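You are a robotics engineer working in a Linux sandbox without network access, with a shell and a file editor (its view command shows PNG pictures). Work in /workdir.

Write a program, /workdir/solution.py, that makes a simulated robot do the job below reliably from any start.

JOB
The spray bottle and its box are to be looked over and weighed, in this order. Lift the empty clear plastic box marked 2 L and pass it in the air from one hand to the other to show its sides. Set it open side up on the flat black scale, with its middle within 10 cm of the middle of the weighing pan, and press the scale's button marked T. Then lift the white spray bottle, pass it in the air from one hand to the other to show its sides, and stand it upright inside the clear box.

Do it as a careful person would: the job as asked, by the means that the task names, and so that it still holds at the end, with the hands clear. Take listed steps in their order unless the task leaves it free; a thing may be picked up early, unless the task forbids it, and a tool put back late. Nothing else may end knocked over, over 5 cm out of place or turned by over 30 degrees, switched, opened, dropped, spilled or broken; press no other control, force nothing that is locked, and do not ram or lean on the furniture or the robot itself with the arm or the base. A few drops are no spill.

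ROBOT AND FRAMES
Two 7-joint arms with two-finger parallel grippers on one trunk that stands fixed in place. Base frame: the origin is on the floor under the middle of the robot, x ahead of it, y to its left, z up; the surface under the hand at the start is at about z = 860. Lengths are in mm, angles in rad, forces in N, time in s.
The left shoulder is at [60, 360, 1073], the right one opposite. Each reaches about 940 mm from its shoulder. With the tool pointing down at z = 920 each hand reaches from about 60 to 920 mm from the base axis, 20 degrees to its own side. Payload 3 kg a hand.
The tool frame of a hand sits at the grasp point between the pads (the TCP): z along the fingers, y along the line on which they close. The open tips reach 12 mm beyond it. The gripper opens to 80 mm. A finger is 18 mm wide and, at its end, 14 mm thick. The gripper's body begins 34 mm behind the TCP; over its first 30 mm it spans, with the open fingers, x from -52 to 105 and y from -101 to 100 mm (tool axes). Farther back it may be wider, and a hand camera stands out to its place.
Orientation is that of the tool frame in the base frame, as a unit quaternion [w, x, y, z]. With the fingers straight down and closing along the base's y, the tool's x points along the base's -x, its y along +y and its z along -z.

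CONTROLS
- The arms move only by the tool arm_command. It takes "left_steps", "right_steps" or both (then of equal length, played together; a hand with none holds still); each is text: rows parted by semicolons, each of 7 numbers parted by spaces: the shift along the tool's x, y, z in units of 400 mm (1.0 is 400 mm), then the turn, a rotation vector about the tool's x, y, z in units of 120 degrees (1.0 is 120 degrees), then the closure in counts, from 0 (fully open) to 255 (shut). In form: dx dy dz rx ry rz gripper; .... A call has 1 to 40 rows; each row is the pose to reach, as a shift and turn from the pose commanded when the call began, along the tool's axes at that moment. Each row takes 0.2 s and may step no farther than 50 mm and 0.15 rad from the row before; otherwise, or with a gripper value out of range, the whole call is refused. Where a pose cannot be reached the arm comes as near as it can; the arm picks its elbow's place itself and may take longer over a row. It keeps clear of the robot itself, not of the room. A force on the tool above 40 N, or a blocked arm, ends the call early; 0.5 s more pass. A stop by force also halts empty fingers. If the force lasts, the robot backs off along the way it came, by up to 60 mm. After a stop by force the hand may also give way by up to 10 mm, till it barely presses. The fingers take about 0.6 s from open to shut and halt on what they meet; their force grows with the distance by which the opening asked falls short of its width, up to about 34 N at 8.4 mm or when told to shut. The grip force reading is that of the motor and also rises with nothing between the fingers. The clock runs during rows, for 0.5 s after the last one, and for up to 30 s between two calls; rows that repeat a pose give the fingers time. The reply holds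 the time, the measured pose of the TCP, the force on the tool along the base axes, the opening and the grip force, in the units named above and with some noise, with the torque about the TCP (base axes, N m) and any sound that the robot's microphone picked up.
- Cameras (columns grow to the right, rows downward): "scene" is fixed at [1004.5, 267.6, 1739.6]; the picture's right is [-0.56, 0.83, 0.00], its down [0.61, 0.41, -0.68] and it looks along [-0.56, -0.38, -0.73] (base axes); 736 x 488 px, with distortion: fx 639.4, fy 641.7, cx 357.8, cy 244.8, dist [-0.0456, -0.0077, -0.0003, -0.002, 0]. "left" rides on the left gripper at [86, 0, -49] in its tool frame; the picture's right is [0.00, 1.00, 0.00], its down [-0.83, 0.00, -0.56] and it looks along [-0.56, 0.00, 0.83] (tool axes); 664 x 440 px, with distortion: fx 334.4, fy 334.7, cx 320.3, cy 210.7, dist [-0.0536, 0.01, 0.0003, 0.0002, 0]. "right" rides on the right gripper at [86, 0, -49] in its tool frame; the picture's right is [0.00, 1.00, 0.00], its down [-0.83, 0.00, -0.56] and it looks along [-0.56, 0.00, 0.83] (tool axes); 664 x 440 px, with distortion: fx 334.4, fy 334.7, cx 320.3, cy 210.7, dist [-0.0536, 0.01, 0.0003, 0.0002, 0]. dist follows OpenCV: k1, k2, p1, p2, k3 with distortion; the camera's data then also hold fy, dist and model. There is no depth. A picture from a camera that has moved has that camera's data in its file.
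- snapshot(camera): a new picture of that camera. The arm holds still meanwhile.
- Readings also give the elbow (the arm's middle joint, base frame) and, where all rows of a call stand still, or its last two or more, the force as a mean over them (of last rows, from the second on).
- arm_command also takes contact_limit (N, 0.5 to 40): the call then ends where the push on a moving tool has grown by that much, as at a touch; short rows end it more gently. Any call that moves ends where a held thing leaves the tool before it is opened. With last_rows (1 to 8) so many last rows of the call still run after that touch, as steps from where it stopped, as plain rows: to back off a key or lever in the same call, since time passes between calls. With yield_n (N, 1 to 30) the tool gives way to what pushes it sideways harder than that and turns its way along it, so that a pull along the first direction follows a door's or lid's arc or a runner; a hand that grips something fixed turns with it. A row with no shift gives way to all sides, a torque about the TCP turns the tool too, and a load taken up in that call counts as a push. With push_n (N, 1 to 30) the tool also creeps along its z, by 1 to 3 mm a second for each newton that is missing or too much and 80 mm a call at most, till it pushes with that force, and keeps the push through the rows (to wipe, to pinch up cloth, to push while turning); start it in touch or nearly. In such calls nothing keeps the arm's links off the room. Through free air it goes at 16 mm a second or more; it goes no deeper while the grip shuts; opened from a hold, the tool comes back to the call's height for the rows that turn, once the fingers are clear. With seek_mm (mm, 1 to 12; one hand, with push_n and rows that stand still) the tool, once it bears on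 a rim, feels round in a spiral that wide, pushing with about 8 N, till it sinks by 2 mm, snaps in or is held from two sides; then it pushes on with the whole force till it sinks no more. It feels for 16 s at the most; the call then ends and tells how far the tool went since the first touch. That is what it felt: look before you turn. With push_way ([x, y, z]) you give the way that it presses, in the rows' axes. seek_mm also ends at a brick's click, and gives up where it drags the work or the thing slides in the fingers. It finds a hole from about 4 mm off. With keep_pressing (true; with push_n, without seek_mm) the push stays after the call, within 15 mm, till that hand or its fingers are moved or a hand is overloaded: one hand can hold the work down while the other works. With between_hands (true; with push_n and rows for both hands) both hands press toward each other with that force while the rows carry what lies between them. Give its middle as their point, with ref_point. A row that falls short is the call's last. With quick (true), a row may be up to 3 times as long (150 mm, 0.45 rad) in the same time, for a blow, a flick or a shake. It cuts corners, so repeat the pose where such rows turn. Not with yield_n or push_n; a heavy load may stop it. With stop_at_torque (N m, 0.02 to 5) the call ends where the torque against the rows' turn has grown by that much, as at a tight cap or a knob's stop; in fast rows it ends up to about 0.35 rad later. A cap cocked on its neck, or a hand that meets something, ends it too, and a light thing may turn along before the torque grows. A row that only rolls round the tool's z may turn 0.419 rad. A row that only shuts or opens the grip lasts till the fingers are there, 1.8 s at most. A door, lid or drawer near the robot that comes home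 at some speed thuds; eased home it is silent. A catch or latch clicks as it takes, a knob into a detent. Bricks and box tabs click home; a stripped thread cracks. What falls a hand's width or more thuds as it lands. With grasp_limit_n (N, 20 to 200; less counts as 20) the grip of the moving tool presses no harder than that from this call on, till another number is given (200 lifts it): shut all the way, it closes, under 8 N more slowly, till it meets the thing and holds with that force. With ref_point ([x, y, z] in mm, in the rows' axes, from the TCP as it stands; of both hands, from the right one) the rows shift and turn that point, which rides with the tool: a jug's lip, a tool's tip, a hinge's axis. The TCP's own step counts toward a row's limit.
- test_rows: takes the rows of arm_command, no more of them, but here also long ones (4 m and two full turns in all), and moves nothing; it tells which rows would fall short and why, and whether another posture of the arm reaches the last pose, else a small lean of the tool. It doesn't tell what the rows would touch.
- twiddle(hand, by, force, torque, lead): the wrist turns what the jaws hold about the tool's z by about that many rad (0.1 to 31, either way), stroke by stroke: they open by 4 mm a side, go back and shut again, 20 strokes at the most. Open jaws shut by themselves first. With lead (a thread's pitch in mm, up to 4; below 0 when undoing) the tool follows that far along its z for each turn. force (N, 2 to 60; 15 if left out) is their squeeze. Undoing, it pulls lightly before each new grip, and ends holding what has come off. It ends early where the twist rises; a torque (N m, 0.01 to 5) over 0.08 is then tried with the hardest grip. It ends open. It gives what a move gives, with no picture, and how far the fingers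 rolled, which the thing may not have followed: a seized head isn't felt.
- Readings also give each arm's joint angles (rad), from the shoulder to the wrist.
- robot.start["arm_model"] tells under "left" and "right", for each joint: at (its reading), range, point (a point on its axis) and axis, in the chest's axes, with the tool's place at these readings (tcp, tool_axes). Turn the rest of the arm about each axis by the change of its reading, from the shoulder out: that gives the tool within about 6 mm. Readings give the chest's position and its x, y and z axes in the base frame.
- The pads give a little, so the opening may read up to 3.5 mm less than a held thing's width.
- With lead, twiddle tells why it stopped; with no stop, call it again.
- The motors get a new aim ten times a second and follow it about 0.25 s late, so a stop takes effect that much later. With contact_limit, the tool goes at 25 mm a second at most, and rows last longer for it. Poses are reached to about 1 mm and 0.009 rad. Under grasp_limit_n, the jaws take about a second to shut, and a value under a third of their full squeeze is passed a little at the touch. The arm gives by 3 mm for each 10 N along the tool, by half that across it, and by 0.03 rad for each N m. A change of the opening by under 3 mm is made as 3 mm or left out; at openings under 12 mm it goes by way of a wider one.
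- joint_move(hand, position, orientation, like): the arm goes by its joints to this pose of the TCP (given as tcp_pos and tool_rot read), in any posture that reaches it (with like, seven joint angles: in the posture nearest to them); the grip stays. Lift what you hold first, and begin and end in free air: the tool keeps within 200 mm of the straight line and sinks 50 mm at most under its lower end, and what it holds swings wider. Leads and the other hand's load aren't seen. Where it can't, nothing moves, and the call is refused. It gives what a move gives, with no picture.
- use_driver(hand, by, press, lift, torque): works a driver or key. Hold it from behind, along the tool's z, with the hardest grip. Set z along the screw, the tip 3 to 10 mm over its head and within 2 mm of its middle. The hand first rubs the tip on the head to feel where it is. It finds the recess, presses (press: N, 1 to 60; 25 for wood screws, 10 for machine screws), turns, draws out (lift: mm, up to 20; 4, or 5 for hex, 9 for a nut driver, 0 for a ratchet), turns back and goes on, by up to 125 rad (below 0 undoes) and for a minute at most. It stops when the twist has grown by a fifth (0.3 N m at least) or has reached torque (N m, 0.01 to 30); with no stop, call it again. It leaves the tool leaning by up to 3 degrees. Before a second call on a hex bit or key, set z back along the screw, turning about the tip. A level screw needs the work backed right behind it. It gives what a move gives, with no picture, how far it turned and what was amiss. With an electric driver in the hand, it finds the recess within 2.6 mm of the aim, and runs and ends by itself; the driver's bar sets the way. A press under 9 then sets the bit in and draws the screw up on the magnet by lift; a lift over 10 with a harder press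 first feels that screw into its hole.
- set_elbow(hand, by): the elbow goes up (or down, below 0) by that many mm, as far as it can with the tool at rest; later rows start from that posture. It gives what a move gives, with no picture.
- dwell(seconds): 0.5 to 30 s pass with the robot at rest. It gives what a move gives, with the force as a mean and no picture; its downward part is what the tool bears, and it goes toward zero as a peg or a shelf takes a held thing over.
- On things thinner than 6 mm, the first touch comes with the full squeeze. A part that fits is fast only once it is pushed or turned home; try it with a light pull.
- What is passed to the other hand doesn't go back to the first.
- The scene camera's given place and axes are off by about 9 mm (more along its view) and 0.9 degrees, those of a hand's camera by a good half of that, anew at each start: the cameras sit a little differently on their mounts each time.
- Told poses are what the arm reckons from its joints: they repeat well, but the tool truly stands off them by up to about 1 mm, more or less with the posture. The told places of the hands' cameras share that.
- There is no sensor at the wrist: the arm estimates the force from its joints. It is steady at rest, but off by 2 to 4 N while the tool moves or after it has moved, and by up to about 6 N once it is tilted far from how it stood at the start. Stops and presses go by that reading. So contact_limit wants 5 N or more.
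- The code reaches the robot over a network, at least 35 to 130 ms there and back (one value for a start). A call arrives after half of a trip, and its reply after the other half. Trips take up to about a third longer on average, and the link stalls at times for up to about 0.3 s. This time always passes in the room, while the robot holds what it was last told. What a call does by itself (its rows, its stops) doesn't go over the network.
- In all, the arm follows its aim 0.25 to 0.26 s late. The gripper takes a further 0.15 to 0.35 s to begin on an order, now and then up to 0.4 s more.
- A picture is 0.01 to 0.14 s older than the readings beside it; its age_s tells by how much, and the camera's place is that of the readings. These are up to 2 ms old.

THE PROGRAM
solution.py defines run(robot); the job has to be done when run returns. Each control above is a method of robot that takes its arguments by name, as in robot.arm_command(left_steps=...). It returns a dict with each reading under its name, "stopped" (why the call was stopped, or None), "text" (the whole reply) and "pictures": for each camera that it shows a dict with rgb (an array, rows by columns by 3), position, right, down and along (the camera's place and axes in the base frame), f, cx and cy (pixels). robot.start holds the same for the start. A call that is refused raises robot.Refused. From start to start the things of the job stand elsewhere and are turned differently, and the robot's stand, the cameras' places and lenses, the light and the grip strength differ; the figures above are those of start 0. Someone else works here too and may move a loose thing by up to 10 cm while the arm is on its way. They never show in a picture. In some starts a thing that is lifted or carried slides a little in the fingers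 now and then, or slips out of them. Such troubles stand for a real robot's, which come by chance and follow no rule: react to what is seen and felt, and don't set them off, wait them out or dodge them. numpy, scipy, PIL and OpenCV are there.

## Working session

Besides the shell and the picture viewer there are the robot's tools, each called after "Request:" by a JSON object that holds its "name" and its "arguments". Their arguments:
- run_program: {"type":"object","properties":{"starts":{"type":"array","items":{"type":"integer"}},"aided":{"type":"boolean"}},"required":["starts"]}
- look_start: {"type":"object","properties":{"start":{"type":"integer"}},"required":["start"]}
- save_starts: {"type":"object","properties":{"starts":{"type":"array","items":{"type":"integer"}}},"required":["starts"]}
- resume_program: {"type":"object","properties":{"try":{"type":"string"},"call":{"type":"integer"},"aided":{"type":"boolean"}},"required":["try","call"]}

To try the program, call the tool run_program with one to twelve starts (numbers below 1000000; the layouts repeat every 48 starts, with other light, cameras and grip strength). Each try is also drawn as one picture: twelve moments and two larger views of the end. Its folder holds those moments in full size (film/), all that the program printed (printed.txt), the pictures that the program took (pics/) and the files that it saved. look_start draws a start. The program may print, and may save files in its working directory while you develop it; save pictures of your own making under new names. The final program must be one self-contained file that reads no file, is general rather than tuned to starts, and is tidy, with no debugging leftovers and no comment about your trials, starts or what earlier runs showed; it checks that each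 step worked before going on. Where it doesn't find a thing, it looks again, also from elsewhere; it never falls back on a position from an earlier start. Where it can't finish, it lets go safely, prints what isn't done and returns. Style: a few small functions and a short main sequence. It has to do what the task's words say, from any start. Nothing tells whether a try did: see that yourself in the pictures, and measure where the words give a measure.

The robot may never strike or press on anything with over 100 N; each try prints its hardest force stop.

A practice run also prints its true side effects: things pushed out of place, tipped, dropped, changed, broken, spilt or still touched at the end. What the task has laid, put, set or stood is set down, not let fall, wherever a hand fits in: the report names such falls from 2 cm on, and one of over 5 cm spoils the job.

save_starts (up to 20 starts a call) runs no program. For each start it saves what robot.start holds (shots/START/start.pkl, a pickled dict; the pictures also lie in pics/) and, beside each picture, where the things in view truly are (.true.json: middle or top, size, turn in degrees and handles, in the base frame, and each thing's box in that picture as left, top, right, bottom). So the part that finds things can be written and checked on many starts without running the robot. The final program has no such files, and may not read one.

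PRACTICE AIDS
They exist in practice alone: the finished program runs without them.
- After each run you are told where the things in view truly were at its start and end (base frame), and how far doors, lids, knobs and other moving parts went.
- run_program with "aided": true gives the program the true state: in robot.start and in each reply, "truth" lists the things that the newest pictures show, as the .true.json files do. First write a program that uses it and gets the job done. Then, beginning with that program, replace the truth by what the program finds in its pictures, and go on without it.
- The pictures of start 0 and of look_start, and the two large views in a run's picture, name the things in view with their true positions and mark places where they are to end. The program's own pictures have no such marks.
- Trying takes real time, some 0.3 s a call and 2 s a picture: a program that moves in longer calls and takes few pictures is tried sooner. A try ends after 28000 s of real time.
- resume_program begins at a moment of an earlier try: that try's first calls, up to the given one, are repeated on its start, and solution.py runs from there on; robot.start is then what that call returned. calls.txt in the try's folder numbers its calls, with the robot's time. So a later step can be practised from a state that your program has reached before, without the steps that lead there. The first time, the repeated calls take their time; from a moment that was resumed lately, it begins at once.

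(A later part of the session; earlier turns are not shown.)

```bash
cd /workdir; cat runs/041_start226/printed.txt | tail -80; ls runs | tail -8
```

```text
  l 262.6 [ 440  371 1300] e1/0.4 Fz 1.7 op 80.0 q 0.1 -0.5 -0.1 2.0 -0.1 1.7 0.0  
  r 264.8 [ 440 -370 1300] e1/0.4 Fz -0.4 op 80.0 q 0.2 -0.5 -0.2 2.0 -0.1 1.7 0.1  
  r 267.2 [ 438 -504 1320] e0/0.2 Fz -0.9 op 80.0 q 0.1 -0.3 -0.4 1.7 -0.1 1.9 0.2  
DETECT v26 bottle None ['0.16/0.16', '0.15/0.15', '0.12/0.12', '0.30/0.30', '0.13/0.13', '0.11/0.11', '0.11/0.10', '0.22/0.22'] true [496.0, -329.0, 913.0] y90.0 t89
  l 271.4 [ 480  330 1260] e1/0.5 Fz 1.3 op 80.0 q 0.3 -0.3 -0.1 1.9 -0.2 1.7 -0.7  
  r 271.4 [ 480 -329 1259] e1/0.2 Fz 0.0 op 80.0 q 0.4 -0.3 -0.2 1.9 -0.2 1.7 -0.7  
  l 274.4 [ 470  230 1310] e0/0.2 Fz 1.2 op 80.0 q 0.3 -0.1 -0.0 1.6 0.1 2.0 0.3  
  r 274.4 [ 470 -230 1308] e2/0.3 Fz -1.2 op 80.0 q 0.3 -0.1 -0.1 1.6 0.1 2.0 0.3  
  l 277.5 [ 520  210 1230] e0/0.6 Fz 1.2 op 80.0 q 0.2 -0.2 0.0 1.8 0.2 1.6 1.0  
  r 277.5 [ 520 -210 1229] e1/0.2 Fz 0.0 op 80.0 q 0.3 -0.2 -0.0 1.8 0.2 1.6 1.0  
DETECT v32 bottle None ['0.16/0.21', '0.14/0.17', '0.12/0.28', '0.12/0.28', '0.05/0.09', '0.15/0.14', '0.08/0.13', '0.06/0.14'] true [496.0, -329.0, 913.0] y90.0 t89
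  l 283.6 [ 560  480 1330] e1/0.5 Fz 1.0 op 80.0 q 0.0 0.1 -0.2 1.2 -0.1 2.0 -0.6  
  r 283.6 [ 560 -480 1330] e1/0.3 Fz -0.5 op 80.0 q 0.1 0.1 -0.3 1.2 -0.1 2.0 -0.6  
  l 287.0 [ 600  180 1338] e2/0.5 Fz 0.3 op 80.0 q 0.3 0.3 0.0 1.0 -0.0 2.0 -0.2  
  r 287.0 [ 600 -179 1339] e1/0.1 Fz -0.9 op 80.0 q 0.3 0.3 -0.0 1.0 -0.0 2.0 -0.2  
  l 290.0 [ 401  260 1360] e1/0.4 Fz -0.3 op 80.0 q 0.3 -0.2 -0.1 1.6 0.2 2.2 0.5  
  r 290.0 [ 400 -260 1358] e2/0.5 Fz -0.6 op 80.0 q 0.4 -0.3 -0.2 1.6 0.2 2.2 0.6  
DETECT v38 bottle None ['0.10/0.12', '0.10/0.12', '0.11/0.17', '0.09/0.15', '0.08/0.14', '0.15/0.16', '0.16/0.16', '0.13/0.13'] true [496.0, -329.0, 913.0] y90.0 t89
Trouble while trying to pass the bottle from the right hand to the left: the bottle is not to be seen standing anywhere
  l 295.0 [ 440  370 1300] e0/0.4 Fz 0.6 op 80.0 q 0.2 -0.5 -0.2 2.0 -0.1 1.7 0.1  
  r 297.2 [ 440 -370 1300] e0/0.3 Fz -1.2 op 80.0 q 0.3 -0.5 -0.2 2.0 -0.1 1.7 0.1  
  r 299.6 [ 438 -505 1320] e0/0.3 Fz -1.0 op 80.0 q 0.2 -0.3 -0.4 1.7 -0.1 1.9 0.2  
DETECT v39 bottle None ['0.13/0.13', '0.16/0.16', '0.15/0.15', '0.30/0.30', '0.15/0.15', '0.11/0.11', '0.22/0.22', '0.11/0.11'] true [496.0, -329.0, 913.0] y90.0 t89
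  l 304.0 [ 480  330 1260] e1/0.5 Fz 0.3 op 80.0 q 0.4 -0.3 -0.2 1.9 -0.2 1.7 -0.7  
  r 304.0 [ 480 -330 1260] e0/0.5 Fz 1.0 op 80.0 q 0.5 -0.3 -0.3 1.9 -0.2 1.7 -0.7  
  l 307.1 [ 470  230 1310] e1/0.3 Fz -1.3 op 80.0 q 0.4 -0.1 -0.1 1.6 0.1 2.0 0.3  
  r 307.1 [ 470 -230 1309] e1/0.4 Fz -1.4 op 80.0 q 0.5 -0.1 -0.2 1.6 0.1 2.0 0.3  
  l 310.1 [ 519  210 1230] e1/0.6 Fz 0.1 op 80.0 q 0.3 -0.2 -0.1 1.8 0.2 1.6 1.0  
  r 310.1 [ 520 -210 1229] e1/0.3 Fz 0.2 op 80.0 q 0.4 -0.2 -0.1 1.8 0.2 1.6 1.0  
DETECT v45 bottle None ['0.11/0.30', '0.12/0.28', '0.12/0.28', '0.03/0.10', '0.05/0.10', '0.15/0.14', '0.07/0.15', '0.06/0.14'] true [496.0, -329.0, 913.0] y90.0 t89
  l 316.4 [ 559  481 1330] e1/0.5 Fz -0.3 op 80.0 q 0.1 0.1 -0.3 1.2 -0.1 2.0 -0.6  
  r 316.4 [ 559 -480 1330] e1/0.3 Fz -1.1 op 80.0 q 0.2 0.1 -0.4 1.2 -0.1 2.0 -0.6  
  l 319.7 [ 600  180 1339] e1/0.5 Fz -0.1 op 80.0 q 0.4 0.3 -0.1 1.0 -0.0 2.0 -0.2  
  r 319.7 [ 600 -179 1339] e1/0.3 Fz 0.5 op 80.0 q 0.4 0.3 -0.1 1.0 0.0 2.0 -0.2  
  l 322.8 [ 400  260 1360] e1/0.1 Fz 1.3 op 80.0 q 0.4 -0.3 -0.2 1.6 0.2 2.2 0.6  
  r 322.8 [ 400 -260 1359] e1/0.4 Fz -1.7 op 80.0 q 0.5 -0.3 -0.3 1.6 0.2 2.2 0.6  
DETECT v51 bottle None ['0.12/0.15', '0.10/0.11', '0.09/0.13', '0.13/0.19', '0.08/0.13', '0.15/0.15', '0.15/0.14', '0.16/0.13'] true [496.0, -329.0, 913.0] y90.0 t89
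Trouble while trying to pass the bottle from the right hand to the left: the bottle is not to be seen standing anywhere
  l 327.7 [ 440  370 1300] e0/0.5 Fz 1.8 op 80.0 q 0.4 -0.5 -0.3 2.0 -0.1 1.7 0.1  
  r 329.9 [ 440 -370 1300] e0/0.3 Fz -1.4 op 80.0 q 0.4 -0.5 -0.3 2.0 -0.2 1.7 0.1  
  r 332.4 [ 437 -504 1320] e1/0.3 Fz -0.4 op 80.0 q 0.3 -0.3 -0.5 1.7 -0.1 1.9 0.3  
DETECT v52 bottle None ['0.15/0.15', '0.12/0.12', '0.30/0.30', '0.14/0.14', '0.14/0.14', '0.13/0.13', '0.22/0.22', '0.10/0.10'] true [496.0, -329.0, 913.0] y90.0 t89
  l 336.8 [ 480  330 1260] e1/0.6 Fz 0.2 op 80.0 q 0.5 -0.3 -0.3 1.9 -0.2 1.7 -0.6  
  r 336.8 [ 481 -330 1259] e1/0.4 Fz 0.6 op 80.0 q 0.6 -0.3 -0.4 1.9 -0.3 1.7 -0.6  
  l 339.8 [ 470  231 1310] e1/0.4 Fz -0.1 op 80.0 q 0.5 -0.1 -0.2 1.6 0.1 2.0 0.3  
  r 339.8 [ 470 -230 1309] e1/0.3 Fz -0.7 op 80.0 q 0.6 -0.1 -0.3 1.6 0.1 2.0 0.3  
  l 342.9 [ 520  210 1229] e1/0.4 Fz -1.5 op 80.0 q 0.4 -0.2 -0.2 1.8 0.2 1.6 1.0  
  r 342.9 [ 520 -210 1229] e1/0.2 Fz -0.8 op 80.0 q 0.5 -0.2 -0.2 1.9 0.1 1.6 1.0  
DETECT v58 bottle None ['0.03/0.09', '0.11/0.29', '0.13/0.30', '0.13/0.29', '0.06/0.10', '0.13/0.13', '0.07/0.14', '0.06/0.14'] true [496.0, -329.0, 913.0] y90.0 t89
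  l 349.7 [ 560  480 1330] e1/0.4 Fz 0.7 op 80.0 q 0.2 0.1 -0.4 1.2 -0.1 2.0 -0.6  
  r 349.7 [ 560 -480 1330] e1/0.3 Fz 0.0 op 80.0 q 0.2 0.1 -0.5 1.2 -0.1 2.0 -0.6  
  l 353.1 [ 601  180 1339] e1/0.4 Fz -0.9 op 80.0 q 0.5 0.3 -0.3 1.0 0.1 2.0 -0.2  
  r 353.1 [ 600 -180 1339] e1/0.3 Fz -0.4 op 80.0 q 0.6 0.3 -0.3 1.0 0.1 2.0 -0.2  
  l 356.2 [ 401  260 1360] e1/0.4 Fz 0.4 op 80.0 q 0.5 -0.3 -0.3 1.6 0.2 2.2 0.6  
  r 356.2 [ 400 -260 1360] e1/0.5 Fz -1.7 op 80.0 q 0.5 -0.3 -0.3 1.6 0.2 2.2 0.6  
DETECT v64 bottle None ['0.10/0.12', '0.10/0.12', '0.11/0.11', '0.11/0.17', '0.07/0.13', '0.15/0.16', '0.15/0.15', '0.18/0.23'] true [496.0, -329.0, 913.0] y90.0 t89
Trouble while trying to pass the bottle from the right hand to the left: the bottle is not to be seen standing anywhere
  l 361.7 [ 440  370 1300] e0/0.5 Fz 0.2 op 80.0 q 0.5 -0.6 -0.4 2.0 -0.2 1.7 0.2  
  r 363.9 [ 440 -370 1300] e1/0.4 Fz -1.7 op 80.0 q 0.5 -0.6 -0.4 2.0 -0.2 1.7 0.2  
  r 366.3 [ 438 -505 1320] e1/0.4 Fz -0.9 op 80.0 q 0.4 -0.4 -0.6 1.7 -0.1 1.9 0.3  
DETECT v65 bottle None ['0.13/0.13', '0.12/0.12', '0.31/0.31', '0.18/0.18', '0.14/0.14', '0.13/0.13', '0.21/0.21', '0.22/0.22'] true [496.0, -329.0, 913.0] y90.0 t89
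  l 370.8 [ 480  330 1260] e0/0.4 Fz -0.1 op 80.0 q 0.7 -0.4 -0.4 1.9 -0.3 1.7 -0.6  
  r 370.8 [ 480 -330 1260] e1/0.5 Fz 0.2 op 80.0 q 0.7 -0.4 -0.5 1.9 -0.3 1.8 -0.6  
  l 373.9 [ 470  230 1310] e0/0.2 Fz -0.5 op 80.0 q 0.6 -0.1 -0.3 1.6 0.1 2.0 0.3  
  r 373.9 [ 470 -230 1309] e1/0.4 Fz 0.2 op 80.0 q 0.7 -0.1 -0.4 1.6 0.0 2.0 0.3  
  l 376.9 [ 520  210 1230] e0/0.5 Fz 0.6 op 80.0 q 0.5 -0.2 -0.3 1.8 0.1 1.6 1.1  
  r 376.9 [ 520 -210 1229] e1/0.3 Fz -0.3 op 80.0 q 0.6 -0.2 -0.3 1.8 0.1 1.6 1.1  
DETECT v71 bottle None ['0.02/0.09', '0.12/0.31', '0.13/0.30', '0.13/0.30', '0.05/0.09', '0.16/0.18', '0.08/0.12', '0.06/0.14'] true [496.0, -329.0, 913.0] y90.0 t89
  l 383.7 [ 560  481 1329] e1/0.6 Fz -0.1 op 80.0 q 0.3 0.1 -0.5 1.2 -0.1 2.0 -0.6  
  r 383.7 [ 560 -480 1331] e1/0.3 Fz 0.0 op 80.0 q 0.3 0.1 -0.6 1.2 -0.1 2.0 -0.6  
  l 387.0 [ 601  181 1339] e2/0.6 Fz 0.3 op 80.0 q 0.6 0.3 -0.4 1.0 0.1 2.0 -0.3  
  r 387.0 [ 600 -180 1339] e1/0.5 Fz -0.5 op 80.0 q 0.7 0.3 -0.5 1.0 0.1 2.0 -0.3  
  l 390.0 [ 400  260 1360] e1/0.4 Fz -1.2 op 80.0 q 0.6 -0.3 -0.4 1.6 0.2 2.2 0.6  
  r 390.0 [ 400 -260 1358] e2/0.2 Fz -0.7 op 80.0 q 0.7 -0.3 -0.4 1.6 0.1 2.2 0.6  
DETECT v77 bottle None ['0.11/0.13', '0.11/0.13', '0.10/0.14', '0.17/0.39', '0.09/0.12', '0.15/0.16', '0.13/0.14', '0.16/0.14'] true [496.0, -329.0, 913.0] y90.0 t89
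Trouble while trying to pass the bottle from the right hand to the left: the bottle is not to be seen standing anywhere
  l 395.5 [ 440  370 1300] e1/0.5 Fz -0.9 op 80.0 q 0.6 -0.6 -0.4 2.0 -0.2 1.7 0.2  
  r 397.7 [ 439 -370 1300] e1/0.3 Fz 0.0 op 80.0 q 0.7 -0.6 -0.5 2.0 -0.3 1.7 0.3  
Not done: pass the bottle from the right hand to the left; stand the bottle in the box; see the bottle upright in the box, with the hands clear
                                                                                                                                                                                                                                                                                                                                                                                                                                                                                                                                                                                                                                                                                                                                                                                                                                                                                                                                                                                                                                                                                                                                                                                                                                                                                                                                                                                                                                                                                                                                                                                                                                                                                                                                                                                                                                                                                                                                                                                                                                               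                                                                                                                                                                                                                                                                                                                                                                                                                                                                                                                                                                                                                                                                                                                                                                                                                                                                                                                                                                                                                                                                         
036_start234
036_start235
036_start236
037_start226
038_start226
039_start226
040_start226
041_start226
```

```bash
cd /workdir; cat dev/main.py
```

```text
"""Pass the clear box from hand to hand, tare it on the scale, then pass the spray bottle and stand it in the box.

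Poses are 4x4 matrices in the base frame, lengths are in mm and headings in degrees.
"""
from collections import namedtuple
from itertools import combinations

import cv2
import numpy as np
from numpy.linalg import inv, norm
from scipy.ndimage import gaussian_filter1d
from scipy.optimize import least_squares
from scipy.spatial.transform import Rotation

HANDS = ("left", "right")
OTHER = {"left": "right", "right": "left"}
SIDE = {"left": 1, "right": -1}
TABLE = 860.0
TRAVEL = 1270.0         # height at which a hand clears everything on the table
LOW = 45                # height at which things are carried over the bare table
PAN, BOX_FLOOR = 18, 4  # heights over the foot of the scale and of the box
REACH = 60              # pixels searched on either side of an expected edge
SEEN = 0.33             # edge support from which an outline counts as found


class Trouble(Exception):
    """A step did not work out and has to be tried again."""


# ---------------------------------------------------------------- geometry

def frame(point=(0, 0, 0), turn=(0, 0, 0)):
    """Pose from a point and a rotation vector."""
    pose = np.eye(4)
    pose[:3, :3], pose[:3, 3] = Rotation.from_rotvec(np.radians(turn)).as_matrix(), point
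    return pose


def level(point, yaw=0):
    return frame(point, (0, 0, yaw))


def tool(point, yaw=0, lean=0, roll=0):
    """Hand pose with the fingers down, then leaning toward the heading yaw and rolled sideways."""
    return level(point, yaw) @ frame(turn=(0, -lean, 0)) @ frame(turn=(roll, 0, 0)) @ frame(turn=(0, 180, 0))


def place(pose, points):
    return np.asarray(points, float) @ pose[:3, :3].T + pose[:3, 3]


def raised(pose, by):
    return frame((0, 0, by)) @ pose


def backed(pose, by):
    return pose @ frame((0, 0, -by))


def turn_of(pose):
    return np.degrees(Rotation.from_matrix(pose[:3, :3]).as_rotvec())


def heading(vector):
    return np.degrees(np.arctan2(vector[1], vector[0]))


def wrap(angle):
    return (angle + 180) % 360 - 180


def near(a, b, mm, degrees):
    return norm(a[:3, 3] - b[:3, 3]) < mm and norm(turn_of(inv(a) @ b)) < degrees


def facing(box, yaw):
    """Of the two equal poses of the box, the one whose long axis points nearer to yaw."""
    return box if abs(wrap(heading(box[:, 0]) - yaw)) <= 90 else box @ level((0, 0, 0), 180)


def viewpoint(point, yaw, pitch, distance):
    """Hand pose whose camera looks at a point along the heading yaw, pitched down."""
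    return tool(point, yaw, 56 - pitch) @ frame((0.56 * distance - 86, 0, 49 - 0.83 * distance))


def wrist(hand, pose):
    """Heading of a hand pose, unwrapped about the middle of the wrist's range, and its offset from that middle."""
    middle = heading(pose[:2, 3] - (60, 360 * SIDE[hand])) - 45 * SIDE[hand]
    offset = wrap(heading(pose[:, 1]) - 90 - middle)
    return middle + offset, offset


def between(hand, a, b, share):
    """Pose on the way from a to b, turning the way round that the wrist allows."""
    u, v = wrist(hand, a)[0], wrist(hand, b)[0]
    lean_a, lean_b = inv(level(a[:3, 3], u)) @ a, inv(level(b[:3, 3], v)) @ b
    point = a[:3, 3] + (b[:3, 3] - a[:3, 3]) * share
    return level(point, u + (v - u) * share) @ lean_a @ frame(turn=turn_of(inv(lean_a) @ lean_b) * share)


# ---------------------------------------------------------------- the things

def slab(half_x, half_y, radius, heights, x=0, y=0):
    """Corners of a rounded rectangle at each of the heights."""
    arc = np.radians(np.concatenate([np.linspace(a, a + 90, 5) for a in (0, 90, 180, 270)]))
    signs = np.repeat([(1, 1), (-1, 1), (-1, -1), (1, -1)], 5, axis=0)
    outline = signs * (half_x - radius, half_y - radius) + radius * np.c_[np.cos(arc), np.sin(arc)] + (x, y)
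    return np.vstack([np.c_[outline, np.full(20, z)] for z in heights])


def prism(profile, half_y):
    return np.array([(x, y, z) for x, z in profile for y in (-half_y, half_y)], float)


def ring(half_x, half_y, radius, height, x=0):
    """Evenly spaced points round a rounded rectangle."""
    corners = slab(half_x, half_y, radius, [height, height], x)[:21]
    along = np.r_[0, np.cumsum(norm(np.diff(corners, axis=0), axis=1))]
    return np.column_stack([np.interp(np.arange(0, along[-1], 14), along, c) for c in corners.T])


# Weights on the logarithms of red, green and blue by which a part stands out from what is round it.
PALE, TEAL, DARK, LIGHT = (-0.5, 0, 1.5), (-1, 0.5, 0.5), (-1, 0, 0), (0, 1, 0)

# parts: convex pieces with their colours. probes: (cue, points at one height, weight) for the coarse search,
# which tries the yaws. floors: the heights at which it can come to stand.
Thing = namedtuple("Thing", "name parts probes yaws floors")
BOX = Thing("box",
            [(slab(126, 85, 48, [74, 82]), PALE), (np.vstack([slab(99, 61, 30, [1]), slab(114, 74, 36, [74])]), PALE),
             (slab(116, 46, 7, [27, 74]), PALE)],
            [("pale", ring(121, 81, 42, 82), 1), ("pale", ring(128, 88, 48, 82), -1)],
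            range(0, 180, 4), (TABLE, TABLE + PAN))
SCALE = Thing("scale",  # the origin lies under the middle of the pan
              [(np.vstack([slab(106.5, 80.5, 20, [7], -19.5), slab(109.5, 83.5, 20, [PAN], -19.5)]), DARK),
               (slab(12.5, 30.3, 1, [PAN], -103.5), LIGHT)],
              [("dark", ring(105.5, 79.5, 16, PAN, -19.5), 1), ("dark", ring(113.5, 87.5, 24, PAN, -19.5), -1),
               ("dark", ring(9, 27, 2, PAN, -103.5), -0.5)],
              range(0, 360, 4), (TABLE,))
BOTTLE = Thing("bottle",  # x points along the nozzle
               [(np.vstack([slab(52, 29, 28, [3, 95]), slab(46, 26, 25, [118]), slab(18, 16, 16, [170])]), PALE),
                (slab(14, 14, 14, [170, 207]), PALE), (slab(16, 16, 16, [207, 226]), TEAL),
                (prism([(-35, 238), (-30, 257), (-22, 265), (45, 269), (47, 249), (15, 238), (-15, 236)], 11), PALE),
                (prism([(-35, 238), (-37, 228), (-33, 225), (-15, 236)], 11), PALE),
                (slab(6, 7.5, 2, [252, 267], 53), TEAL)],
               [("teal", [(0, 0, 216)], 0.6), ("teal", [(53, 0, 260)], 0.6), ("teal", [(41, 0, 225)], 0.2),
                ("white", [(x, 0, 258) for x in (-20, 0, 20, 38)], 0.4), ("white", [(0, 0, 185)], 0.1),
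                ("white", [(-20, 0, 135), (20, 0, 135)], 0.2)],
               range(0, 360, 8), (TABLE, TABLE + PAN + BOX_FLOOR))
BUTTON = (-104, -55, 21)

# pose: the hand in the thing's frame. widths: the openings that a good hold gives.
# play: how far the thing may shift along and turn about the hand's axes while it is held.
Grasp = namedtuple("Grasp", "thing pose widths play")
WALL_PLAY, HEAD_PLAY = (5, 2, 5, 2, 3, 2), (4, 0.7, 4, 0.3, 3, 0.3)
BOX_END = Grasp(BOX, tool((116, 0, 53), -90, 0, -12), (1.2, 24), WALL_PLAY)
BOX_SIDE = Grasp(BOX, tool((-35, 70, 58), 0, 0, -12), (1.2, 9), WALL_PLAY)
# The bottle hangs steadily only from its head, so both hands share that when it is passed.
HEAD_TOP = [Grasp(BOTTLE, tool((0, 0, 246), yaw), (19, 29), HEAD_PLAY) for yaw in (0, 180)]
HEAD_FRONT = Grasp(BOTTLE, tool((19, 0, 251), 180, 25), (19, 29), HEAD_PLAY)
HEAD_BACK = Grasp(BOTTLE, tool((-17, 0, 249), 0, 70), (19, 29), HEAD_PLAY)


# ---------------------------------------------------------------- seeing

def sample(image, pixels, mode=cv2.INTER_LINEAR):
    return cv2.remap(image, np.float32(pixels), None, mode)


def table_grid(cell, height=TABLE):
    x, y = np.mgrid[250:1020:cell, -820:700:cell]
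    return np.dstack([x, y, np.full(x.shape, height)])


class View:
    """A picture of a hand camera, with the hand's own fingers masked out."""

    def __init__(self, hand, picture, tcp, opening, mount):
        self.hand, self.tcp, self.opening, self.told = hand, tcp, opening, np.eye(4)
        self.told[:3] = np.column_stack([picture[key] for key in ("right", "down", "along", "position")])
        self.lens = (picture["f"], picture["fy"]), (picture["cx"], picture["cy"]), picture["dist"]
        self.log = cv2.GaussianBlur(np.log(np.float32(picture["rgb"]) + 20), (0, 0), 0.8)
        self.seat(mount)

    def seat(self, mount):
        """Apply the correction for how the camera sits on its mount."""
        self.pose, self.clear = self.told @ mount, np.ones(self.log.shape[:2], np.float32)
        half = self.opening / 2
        finger = np.vstack([slab(11, 10, 1, [14], y=half + 8), slab(13, 24, 1, [-34], y=half + 22)])
        for side in (1, -1):
            self.hide(place(self.tcp, finger * (1, side, 1)))

    def hide(self, points):
        cv2.fillConvexPoly(self.clear, cv2.convexHull(np.int32(self.project(points))), 0)

    def project(self, points):
        focal, centre, dist = self.lens
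        local = place(inv(self.pose), points)
        flat = np.clip(local[..., :2] / np.maximum(local[..., 2:], 1e-3), -1.6, 1.6)
        r2 = (flat ** 2).sum(-1, keepdims=True)
        return np.float32(flat * (1 + dist[0] * r2 + dist[1] * r2 ** 2) * focal + centre)

    def cue(self, name):
        """Map of a colour, or of the inner (+) and outer (-) sides of pale or dark edges."""
        red, green, blue = self.log.transpose(2, 0, 1)
        if name == "teal":
            found = np.clip(np.minimum(green - red, blue - red + 0.1) * 5 - 0.75, 0, 1) * (abs(blue - green) < 0.35)
        elif name == "white":
            found = np.clip((blue - red + 0.35) * 6, 0, 1) * np.clip((red - 4.3) * 3, 0, 1) - 0.3
        else:
            shade = self.log @ np.float32(PALE if name == "pale" else DARK)
            found = np.tanh((shade - cv2.GaussianBlur(shade, (0, 0), 5)) * 12)
        return np.float32(found * self.clear)


def table_texture(view, grid):
    """The table top as if seen from straight above, and where the view covers it."""
    pixels = view.project(grid)
    grey = sample(view.log.mean(2), pixels)
    covered = cv2.erode(np.uint8(sample(view.clear, pixels) > 0.99), np.ones((41, 41), np.uint8))
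    return cv2.GaussianBlur(grey, (0, 0), 0.7) - cv2.GaussianBlur(grey, (0, 0), 6), covered


def matches(first, second):
    """Pairs of cells at which two table textures show the same mark."""
    shared = np.pad((first[1] & second[1])[45:-45, 45:-45], 45)
    corners = cv2.goodFeaturesToTrack(np.clip(first[0], -0.1, 0.1), 250, 0.002, 14, mask=shared, blockSize=9)
    pairs = []
    for col, row in [] if corners is None else np.int32(corners[:, 0]):
        patch, area = first[0][row - 14:row + 15, col - 14:col + 15], second[0][row - 44:row + 45, col - 44:col + 45]
        score = cv2.matchTemplate(area, patch, cv2.TM_CCOEFF_NORMED)
        i, j = np.unravel_index(score.argmax(), score.shape)
        if score[i, j] > 0.7 and 0 < i < 60 and 0 < j < 60:
            cuts = score[i - 1:i + 2, j], score[i, j - 1:j + 2]
            fine = [(c - a) / (4 * b - 2 * a - 2 * c + 1e-9) for a, b, c in cuts]
            pairs.append([(row, col, 0), (row + i - 30 + fine[0], col + j - 30 + fine[1], 0)])
    return np.reshape(pairs, (-1, 2, 3))


def calibrate(views):
    """Mount corrections of both cameras that make all views agree about the marks on the table."""
    grid = table_grid(1)
    textures = {view: table_texture(view, grid) for view in views}
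    pairs = []
    for both in combinations(views, 2):
        marks = matches(*map(textures.get, both)) + grid[0, 0]
        pairs.append([(view, place(inv(view.pose), marks[:, k])) for k, view in enumerate(both)])

    def mounts(x):
        return {hand: frame(part[:3], part[3:]) for hand, part in zip(HANDS, x.reshape(2, 6))}

    def misses(x):
        out, mount = [x / np.tile([12, 12, 12, 1, 1, 1], 2)], mounts(x)
        for pair in pairs:
            spots, slopes = [], []
            for view, rays in pair:
                camera = view.told @ mount[view.hand]
                rays = rays @ camera[:3, :3].T
                slopes.append((rays[:, 0] + 1j * rays[:, 1]) / rays[:, 2])
                spots.append(complex(*camera[:2, 3]) + slopes[-1] * (TABLE - camera[2, 3]))
            # A mark above the table misses only along the parallax, so its miss across it still counts.
            miss = (spots[0] - spots[1]) * np.exp(-1j * np.angle(slopes[0] - slopes[1]))
            out += [miss.real, miss.imag]
        return np.concatenate(out)

    x = np.zeros(12)
    for scale, loss in ((6, "cauchy"), (3, "cauchy"), (1.5, "cauchy"), (0.7, "arctan")):
        x = least_squares(misses, x, loss=loss, f_scale=scale).x
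    if np.mean(abs(misses(x)) < 0.5) < 0.2:
        raise Trouble("the cameras disagree about the table")
    return mounts(x)


def candidates(views, thing, height, cell=3):
    """The likeliest poses of a thing that stands at the given height."""
    cues = {name: [view.cue(name) for view in views] for name in {probe[0] for probe in thing.probes}}
    layers = []
    for name, points, weight in thing.probes:
        grid = table_grid(cell, height + points[0][2])
        layer = sum(sample(cue, view.project(grid)) for view, cue in zip(views, cues[name]))
        layers += [(layer * weight / len(points), point) for point in points]
    peaks = []
    for yaw in thing.yaws:
        turn = level((0, 0, 0), yaw)[:2, :3] / cell
        score = sum(np.roll(layer, -np.int32(np.round(turn @ point)), (0, 1)) for layer, point in layers)
        peaks.append((score.max(), level((*grid.reshape(-1, 3)[score.argmax(), :2], height), yaw)))
    poses = []
    for _, pose in sorted(peaks, key=lambda peak: -peak[0]):
        if not any(near(pose, other, 20, 14) for other in poses):
            poses.append(pose)
    return poses[:4]


def edges(view, parts, pose):
    """How outline points shift with the pose, the edge strength along their normals, and the share in view."""
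    labels, rows = np.zeros_like(view.clear), []
    far_first = sorted(parts, key=lambda p: (p[1] != DARK, -norm(place(pose, p[0].mean(0)) - view.pose[:3, 3])))
    for label, (corners, colour) in enumerate(far_first, 1):
        pixels = view.project(place(pose, corners))
        hull = cv2.convexHull(pixels, returnPoints=False)[:, 0]
        cv2.fillConvexPoly(labels, np.int32(np.round(pixels[hull])), label)
        for a, b in zip(hull, np.roll(hull, -1)):
            du, dv = pixels[b] - pixels[a]
            length = np.hypot(du, dv)
            count = int(length / (3 if colour == TEAL else 6) + 0.6)
            spots = [corners[a] + (corners[b] - corners[a]) * (i + 0.5) / count for i in range(count)]
            rows += [(*spot, dv / length, -du / length, label, *colour) for spot in spots]
    if not rows:
        return np.zeros((0, 6)), np.zeros((0, 2 * REACH + 1)), 0
    points, normals, label, colour = np.split(np.array(rows), [3, 5, 6], axis=1)
    pixels = view.project(place(pose, points))
    lines = pixels[:, None] + normals[:, None] * np.arange(-REACH - 1, REACH + 2)[:, None]
    inner, outer = sample(labels, lines[:, [REACH - 1, REACH + 3]], cv2.INTER_NEAREST).T
    clear = sample(view.clear, lines) > 0.99
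< truncated lines 314-458 >
...rasp, pose):
        """Go gently from just behind a grasp onto the thing at this pose and take hold of it."""
        self.move({hand: pose @ grasp.pose}, 15, [hand], contact_limit=14)
        self.jaws(hand, 0)
        if not grasp.widths[0] < self.state[hand + "_opening"] < grasp.widths[1]:
            raise Trouble(f"the {hand} hand missed the {grasp.thing.name}")
        self.held[hand], self.hold[hand], self.width[hand] = grasp, grasp.pose, self.state[hand + "_opening"]

    def carry(self, hand, pose, step=28, **options):
        """Take what the hand holds to a pose. If it tips on the way, it prises the fingers apart."""
        self.move({hand: pose @ self.hold[hand]}, step, [] if options else [hand], **options)
        if self.state[hand + "_opening"] > self.width[hand] + 3:
            raise Trouble(f"the {self.held[hand].thing.name} has tipped in the {hand} hand")

    def lift(self, hand, height):
        """Raise what the hand holds to at least this height over the table."""
        self.carry(hand, raised(self.carried(hand), max(0, TABLE + height - self.carried(hand)[2, 3])), 20)

    def let_go(self, hand, opening=80):
        if self.closure[hand]:
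            self.jaws(hand, opening)
        self.move({hand: raised(backed(self.aim[hand], 110), 10)}, 25)

    def rise(self, hand):
        if self.aim[hand][2, 3] < TRAVEL - 60:
            self.move({hand: raised(self.aim[hand], TRAVEL - self.aim[hand][2, 3])})

    def rest(self, hand):
        self.rise(hand)
        self.closure[hand] = 0
        self.move({hand: tool((440, 370 * SIDE[hand], TRAVEL + 30))})

    def withdraw(self):
        """Bring the empty hands away from whatever they are at."""
        hands = [hand for hand in HANDS if hand not in self.held]
        for hand in hands:
            if self.aim[hand][2, 3] < TRAVEL - 5:
                self.let_go(hand)
        for hand in hands:
            self.rest(hand)


# ---------------------------------------------------------------- skills

STATIONS = [((480, 330, 1260), -50, -12), ((470, 230, 1310), 0, -18), ((520, 210, 1230), 45, -12),
            ((560, 480, 1330), -20, -15), ((600, 180, 1340), -30, -5), ((400, 260, 1360), 15, -25)]


def look_round(rig, stations):
    """Views of the empty hands from stations over the table, mirrored for the right hand."""
    hands, views = [hand for hand in HANDS if hand not in rig.held], []
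    for hand in hands:
        rig.rise(hand)
    for (x, y, z), yaw, lean in stations:
        rig.move({hand: tool((x, y * SIDE[hand], z), yaw * SIDE[hand], lean) for hand in hands})
        views += [rig.view(hand) for hand in hands]
    return views


def look_over(rig, pose):
    """A view onto the surroundings of a pose, by the nearest empty hand."""
    rig.withdraw()
    hand = max(set(HANDS) - set(rig.held), key=lambda hand: SIDE[hand] * pose[1, 3])
    way = pose[:2, 3] - (60, 300 * SIDE[hand])
    lean = heading((420, norm(way) - 350)) - 34
    rig.move({hand: level((60, 300 * SIDE[hand], 0), heading(way)) @ tool((430, 0, 1320), 0, lean)})
    return [rig.view(hand)]


def find(rig, thing, views=()):
    """Find a standing thing: in the given views, from above its last place, or by looking round."""
    last = rig.at.get(thing.name)
    for look in (lambda: views, lambda: [] if last is None else look_over(rig, last),
                 lambda: look_round(rig, STATIONS[:3]), lambda: look_round(rig, STATIONS[3:])):
        pose = detect(look(), thing, (TABLE,) if last is None else thing.floors)
        if pose is not None:
            rig.at[thing.name] = pose
            return
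    raise Trouble(f"the {thing.name} is not to be seen standing anywhere")


def still_there(rig, thing, views):
    """Whether the views show a thing where it was last known. Either way its pose is brought up to date."""
    pose = lies_at(views, thing, rig.at[thing.name])
    if pose is None:
        find(rig, thing, views)
        return False
    rig.at[thing.name] = pose
    return True


def check_hold(rig, hand, views):
    """Measure in the views how the thing sits in the fingers now; tells whether they show it."""
    grasp = rig.held[hand]
    fits = [fit(views, grasp.thing, rig.carried(hand), np.multiply(grasp.play, slack), rig.tcp(hand))
            for slack in (1, (3, 1, 3, 1, 4, 1), (1, 2, 2, 4, 1, 1))]
    pose, backing, _ = next(each for each in fits if each[1] > max(other[1] for other in fits) - 0.04)
    if backing > SEEN:
        rig.hold[hand] = inv(pose) @ rig.tcp(hand)
    if not near(rig.hold[hand], grasp.pose, 35, 13):
        raise Trouble(f"the {grasp.thing.name} hangs askew in the {hand} hand")
    return backing > SEEN


def hold_at(rig, hand, pose, watch):
    """Take the thing to a pose and have the other hand see how it sits, from the viewpoint watch or beside it."""
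    rig.carry(hand, pose)
    for turn in (0, 15, 30):
        rig.move({OTHER[hand]: pose @ level((0, 0, 0), turn * SIDE[hand]) @ inv(pose) @ watch})
        views = [rig.view(OTHER[hand])]
        if check_hold(rig, hand, views):
            return views
    raise Trouble(f"the {rig.held[hand].thing.name} is not to be seen in the {hand} hand")


def pick(rig, hand, choose, watched=False):
    """Lift a thing by the grasp that choose gives for its place, looking again on the way in case it is moved.

    A pick is watched by the other hand where the hand's own camera cannot take in the whole thing.
    """
    watcher = OTHER[hand] if watched else hand
    rig.rise(watcher)
    for yaw in (70, 90, 50, 80):
        grasp, pose = choose()
        name, close_by = grasp.thing.name, backed(pose @ grasp.pose, 120)
        rig.at[name], watch = pose, viewpoint(place(pose, (0, 0, 100)), yaw * SIDE[hand], 45, 450)
        rig.rise(hand)
        for stage in (raised(close_by, TRAVEL - close_by[2, 3]), close_by, backed(close_by, -65)):
            rig.move({hand: stage, watcher: watch} if watched else {hand: stage})
            if not still_there(rig, grasp.thing, [rig.view(watcher)]):
                break
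        else:
            rig.close_on(hand, grasp, rig.at[name])
            rig.carry(hand, raised(rig.at[name], LOW), 12)
            return rig.rest(OTHER[hand])
    raise Trouble(f"the {name} keeps being elsewhere than it was seen")


def hand_over(rig, giver, grasp, pose, watch):
    """Pass the thing in the air; the taker has it once the giver's fingers are open."""
    taker = OTHER[giver]
    rig.lift(giver, pose[2, 3] - TABLE)
    hold_at(rig, giver, pose, watch)
    rig.move({taker: backed(rig.carried(giver) @ grasp.pose, 90)}, exact=[taker])
    rig.close_on(taker, grasp, rig.carried(giver))
    rig.jaws(giver, 80)


def set_down(rig, hand, pose, opening=80):
    """Lower the thing until it bears on what is under it, and let go. It bears early if it has slid in the fingers."""
    name = rig.held[hand].thing.name
    for limit, early in ((6, 6), (9, LOW)):
        rig.carry(hand, raised(pose, -12), 6, contact_limit=limit)
        if rig.carried(hand)[2, 3] < pose[2, 3] + early:
            rig.at[name] = pose
            return rig.let_go(hand, opening)
    rig.carry(hand, raised(rig.carried(hand), 40), 15)
    raise Trouble(f"something is in the way under the {name}")


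def put_down(rig, hand, goal):
    """Take what the hand holds to a goal on the table, over the box if that is in the way."""
    box = rig.at["box"]
    gaps = norm(np.linspace(rig.carried(hand)[:2, 3], goal[:2, 3]) - box[:2, 3], axis=1)
    crosses = rig.held[hand].thing is BOTTLE and gaps.min() < np.clip(gaps[0] - 5, 100, 200)
    rig.lift(hand, box[2, 3] - TABLE + 125 if crosses else LOW)
    rig.carry(hand, raised(goal, rig.carried(hand)[2, 3] - TABLE))
    rig.carry(hand, raised(goal, LOW), 20)
    set_down(rig, hand, goal)


def shift_bottle(rig, hand):
    """Unless it stands about there, move the bottle by its head to its place on that hand's side."""
    def choose():
        def cost(grasp):
            (start, off_start), (end, off_end) = (wrist(hand, p @ grasp.pose) for p in (rig.at["bottle"], goal))
            return abs(end - start) + 1000 * (max(abs(off_start), abs(off_end)) > 150)
        return min(HEAD_TOP, key=cost), rig.at["bottle"]

    goal = rig.aside[hand]
    if not near(rig.at["bottle"], goal, 110, 25):
        pick(rig, hand, choose)
        put_down(rig, hand, goal)
        still_there(rig, BOTTLE, [rig.view(hand)])


# ---------------------------------------------------------------- the job

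def meeting(rig, thing, height=100):
    """The thing's pose over the bare strip of table in front of the scale, where the hands meet."""
    y, yaw = (30, 90) if thing is BOX else (-80, 270)
    return level((rig.at["scale"][0, 3] - 290, y, TABLE + height), yaw)


def box_place(rig):
    """The box's pose on the pan: aslant, so that the button stays free and the left hand reaches in lengthwise."""
    return rig.at["scale"] @ level((5, 28, PAN), 125)


def bottle_in_box(rig):
    return norm((rig.at["bottle"] - rig.at["box"])[:2, 3]) < 80


def survey(rig):
    """find the scale, the box and the bottle"""
    rig.mount = dict.fromkeys(HANDS, np.eye(4))
    views = look_round(rig, STATIONS[:4])
    rig.mount = calibrate(views)
    for view in views:
        view.seat(rig.mount[view.hand])
    for thing in (SCALE, BOX, BOTTLE):
        find(rig, thing, views)
    rig.aside["right"] = level(bare_spot(views, rig.at["scale"][:3, 3] - (260, 400, 0)), 250)
    rig.aside["left"] = frame((0, 300, 0)) @ meeting(rig, BOTTLE, 0)


def clear_way(rig):
    """stand the bottle out of the way to the scale"""
    shift_bottle(rig, "right")
    rig.rest("right")


def pass_box(rig):
    """pass the box from the left hand to the right"""
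    pick(rig, "left", lambda: (BOX_END, facing(rig.at["box"], 70)), watched=True)
    pose = meeting(rig, BOX)
    hand_over(rig, "left", BOX_SIDE, pose, viewpoint(place(pose, (-10, 0, 82)), 90, 62, 270))


def set_box(rig):
    """set the box on the scale"""
    rig.withdraw()
    if "right" not in rig.held:
        pick(rig, "right", lambda: (BOX_SIDE, facing(rig.at["box"], 100)), watched=True)
    watch = viewpoint(place(rig.at["scale"], (0, 10, 80)), -52, 42, 500)
    rig.move({"left": watch})
    if not still_there(rig, SCALE, [rig.view("left")]):
        raise Trouble("the scale was not where it had been")
    hold_at(rig, "right", raised(box_place(rig), 70), watch)
    set_down(rig, "right", box_place(rig), 60)
    check_box(rig, [rig.view("left")])
    rig.rest("left")


def check_box(rig, views):
    """The box has to be at its place on the pan, or it is set and tared anew."""
    still_there(rig, BOX, views)
    rig.at["box"] = facing(rig.at["box"], heading(box_place(rig)[:, 0]))
    if not near(rig.at["box"], box_place(rig), 25, 12):
        rig.done -= {set_box, press_tare}
        raise Trouble("the box is not at its place on the scale")


def press_tare(rig):
    """press T"""
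    def on_button(height):
        return rig.at["scale"] @ tool(np.add(BUTTON, (0, 0, height)), 35, 14) @ frame((-9, 0, -12))

    def display():
        rig.move({"right": backed(on_button(0), 115)})
        view = rig.view("right")
        view.hide(place(rig.at["box"], BOX.parts[1][0]))
        if not still_there(rig, SCALE, [view]):
            check_box(rig, look_over(rig, rig.at["box"]))
            raise Trouble("the scale was not where it had been")
        return shows_weight(view, rig.at["scale"])

    rig.closure["right"] = 255
    weighed = display()
    for depth in (6, 8, 11):
        rig.move({"right": on_button(8)}, 25, ["right"], contact_limit=14)
        rig.move({"right": on_button(-depth)}, 2, contact_limit=3 * depth)
        clicked = "click" in rig.state["text"]
        if not display() and (clicked or weighed):
            return rig.rest("right")
    raise Trouble("the scale did not go to zero")


def pass_bottle(rig):
    """pass the bottle from the right hand to the left"""
    shift_bottle(rig, "right")
    pick(rig, "right", lambda: (HEAD_FRONT, rig.at["bottle"]))
    rig.carry("right", meeting(rig, BOTTLE, LOW))
    pose = meeting(rig, BOTTLE)
    hand_over(rig, "right", HEAD_BACK, pose, viewpoint(place(pose, (0, 0, 160)), -45, 30, 370))


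def stand_bottle(rig):
    """stand the bottle in the box"""
    rig.withdraw()
    if "left" not in rig.held:
        if not bottle_in_box(rig):
            shift_bottle(rig, "left")
        pick(rig, "left", lambda: (HEAD_BACK, rig.at["bottle"]), watched=True)
    rig.lift("left", 140)
    rig.carry("left", frame((0, 100, 0)) @ meeting(rig, BOTTLE, 140))
    watch = viewpoint(place(rig.at["scale"], (0, 30, 190)), 48, 42, 400)
    rig.move({"right": watch})
    check_box(rig, [rig.view("right")])
    rig.move({"right": watch})
    spot = rig.at["box"] @ level((20, 0, BOX_FLOOR), 188)
    views = hold_at(rig, "left", raised(spot, 115), watch)
    if lies_at(views, BOX, rig.at["box"]) is None:
        raise Trouble("the box was not where it had been")
    hold_at(rig, "left", raised(spot, 30), watch)
    set_down(rig, "left", spot)


def check_end(rig):
    """see the bottle upright in the box, with the hands clear"""
    rig.rest("left")
    rig.move({"right": viewpoint(place(rig.at["scale"], (0, 30, 190)), 48, 42, 400)})
    still_there(rig, BOTTLE, [rig.view("right")])
    if not bottle_in_box(rig):
        rig.done.discard(stand_bottle)
        raise Trouble("the bottle stands outside the box")
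    rig.withdraw()


JOB = (survey, clear_way, pass_box, set_box, press_tare, pass_bottle, stand_bottle, check_end)


def free_hands(rig):
    """Put down what is held, the way it was taken so that it settles however it hangs, and clear the hands."""
    rig.withdraw()
    for hand, grasp in list(rig.held.items()):
        rig.hold[hand], rig.width[hand] = grasp.pose, np.inf
        put_down(rig, hand, rig.aside[hand] if grasp.thing is BOTTLE else meeting(rig, BOX, 0))
        rig.rest(hand)


def recover(rig):
    """Free the hands and find again what has slipped out."""
    free_hands(rig)
    while rig.lost:
        find(rig, rig.lost[-1])
        rig.lost.pop()


def give_up(rig):
    try:
        free_hands(rig)
    except (Trouble, rig.robot.Refused) as why:
        print("Could not clear the hands:", why)
    print("Not done:", "; ".join(step.__doc__ for step in JOB if step not in rig.done))


def run(robot):
    rig, troubles, unsettled = Rig(robot), 0, False
    while len(rig.done) < len(JOB):
        step = next(step for step in JOB if step not in rig.done)
        try:
            if unsettled:
                recover(rig)
            step(rig)
            rig.done.add(step)
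            unsettled = False
        except (Trouble, robot.Refused) as why:
            print(f"Trouble while trying to {step.__doc__}: {why}")
            troubles, unsettled = troubles + 1, True
            if troubles == 8:
                return give_up(rig)
    print("Done: the bottle stands in the tared box on the scale.")
```

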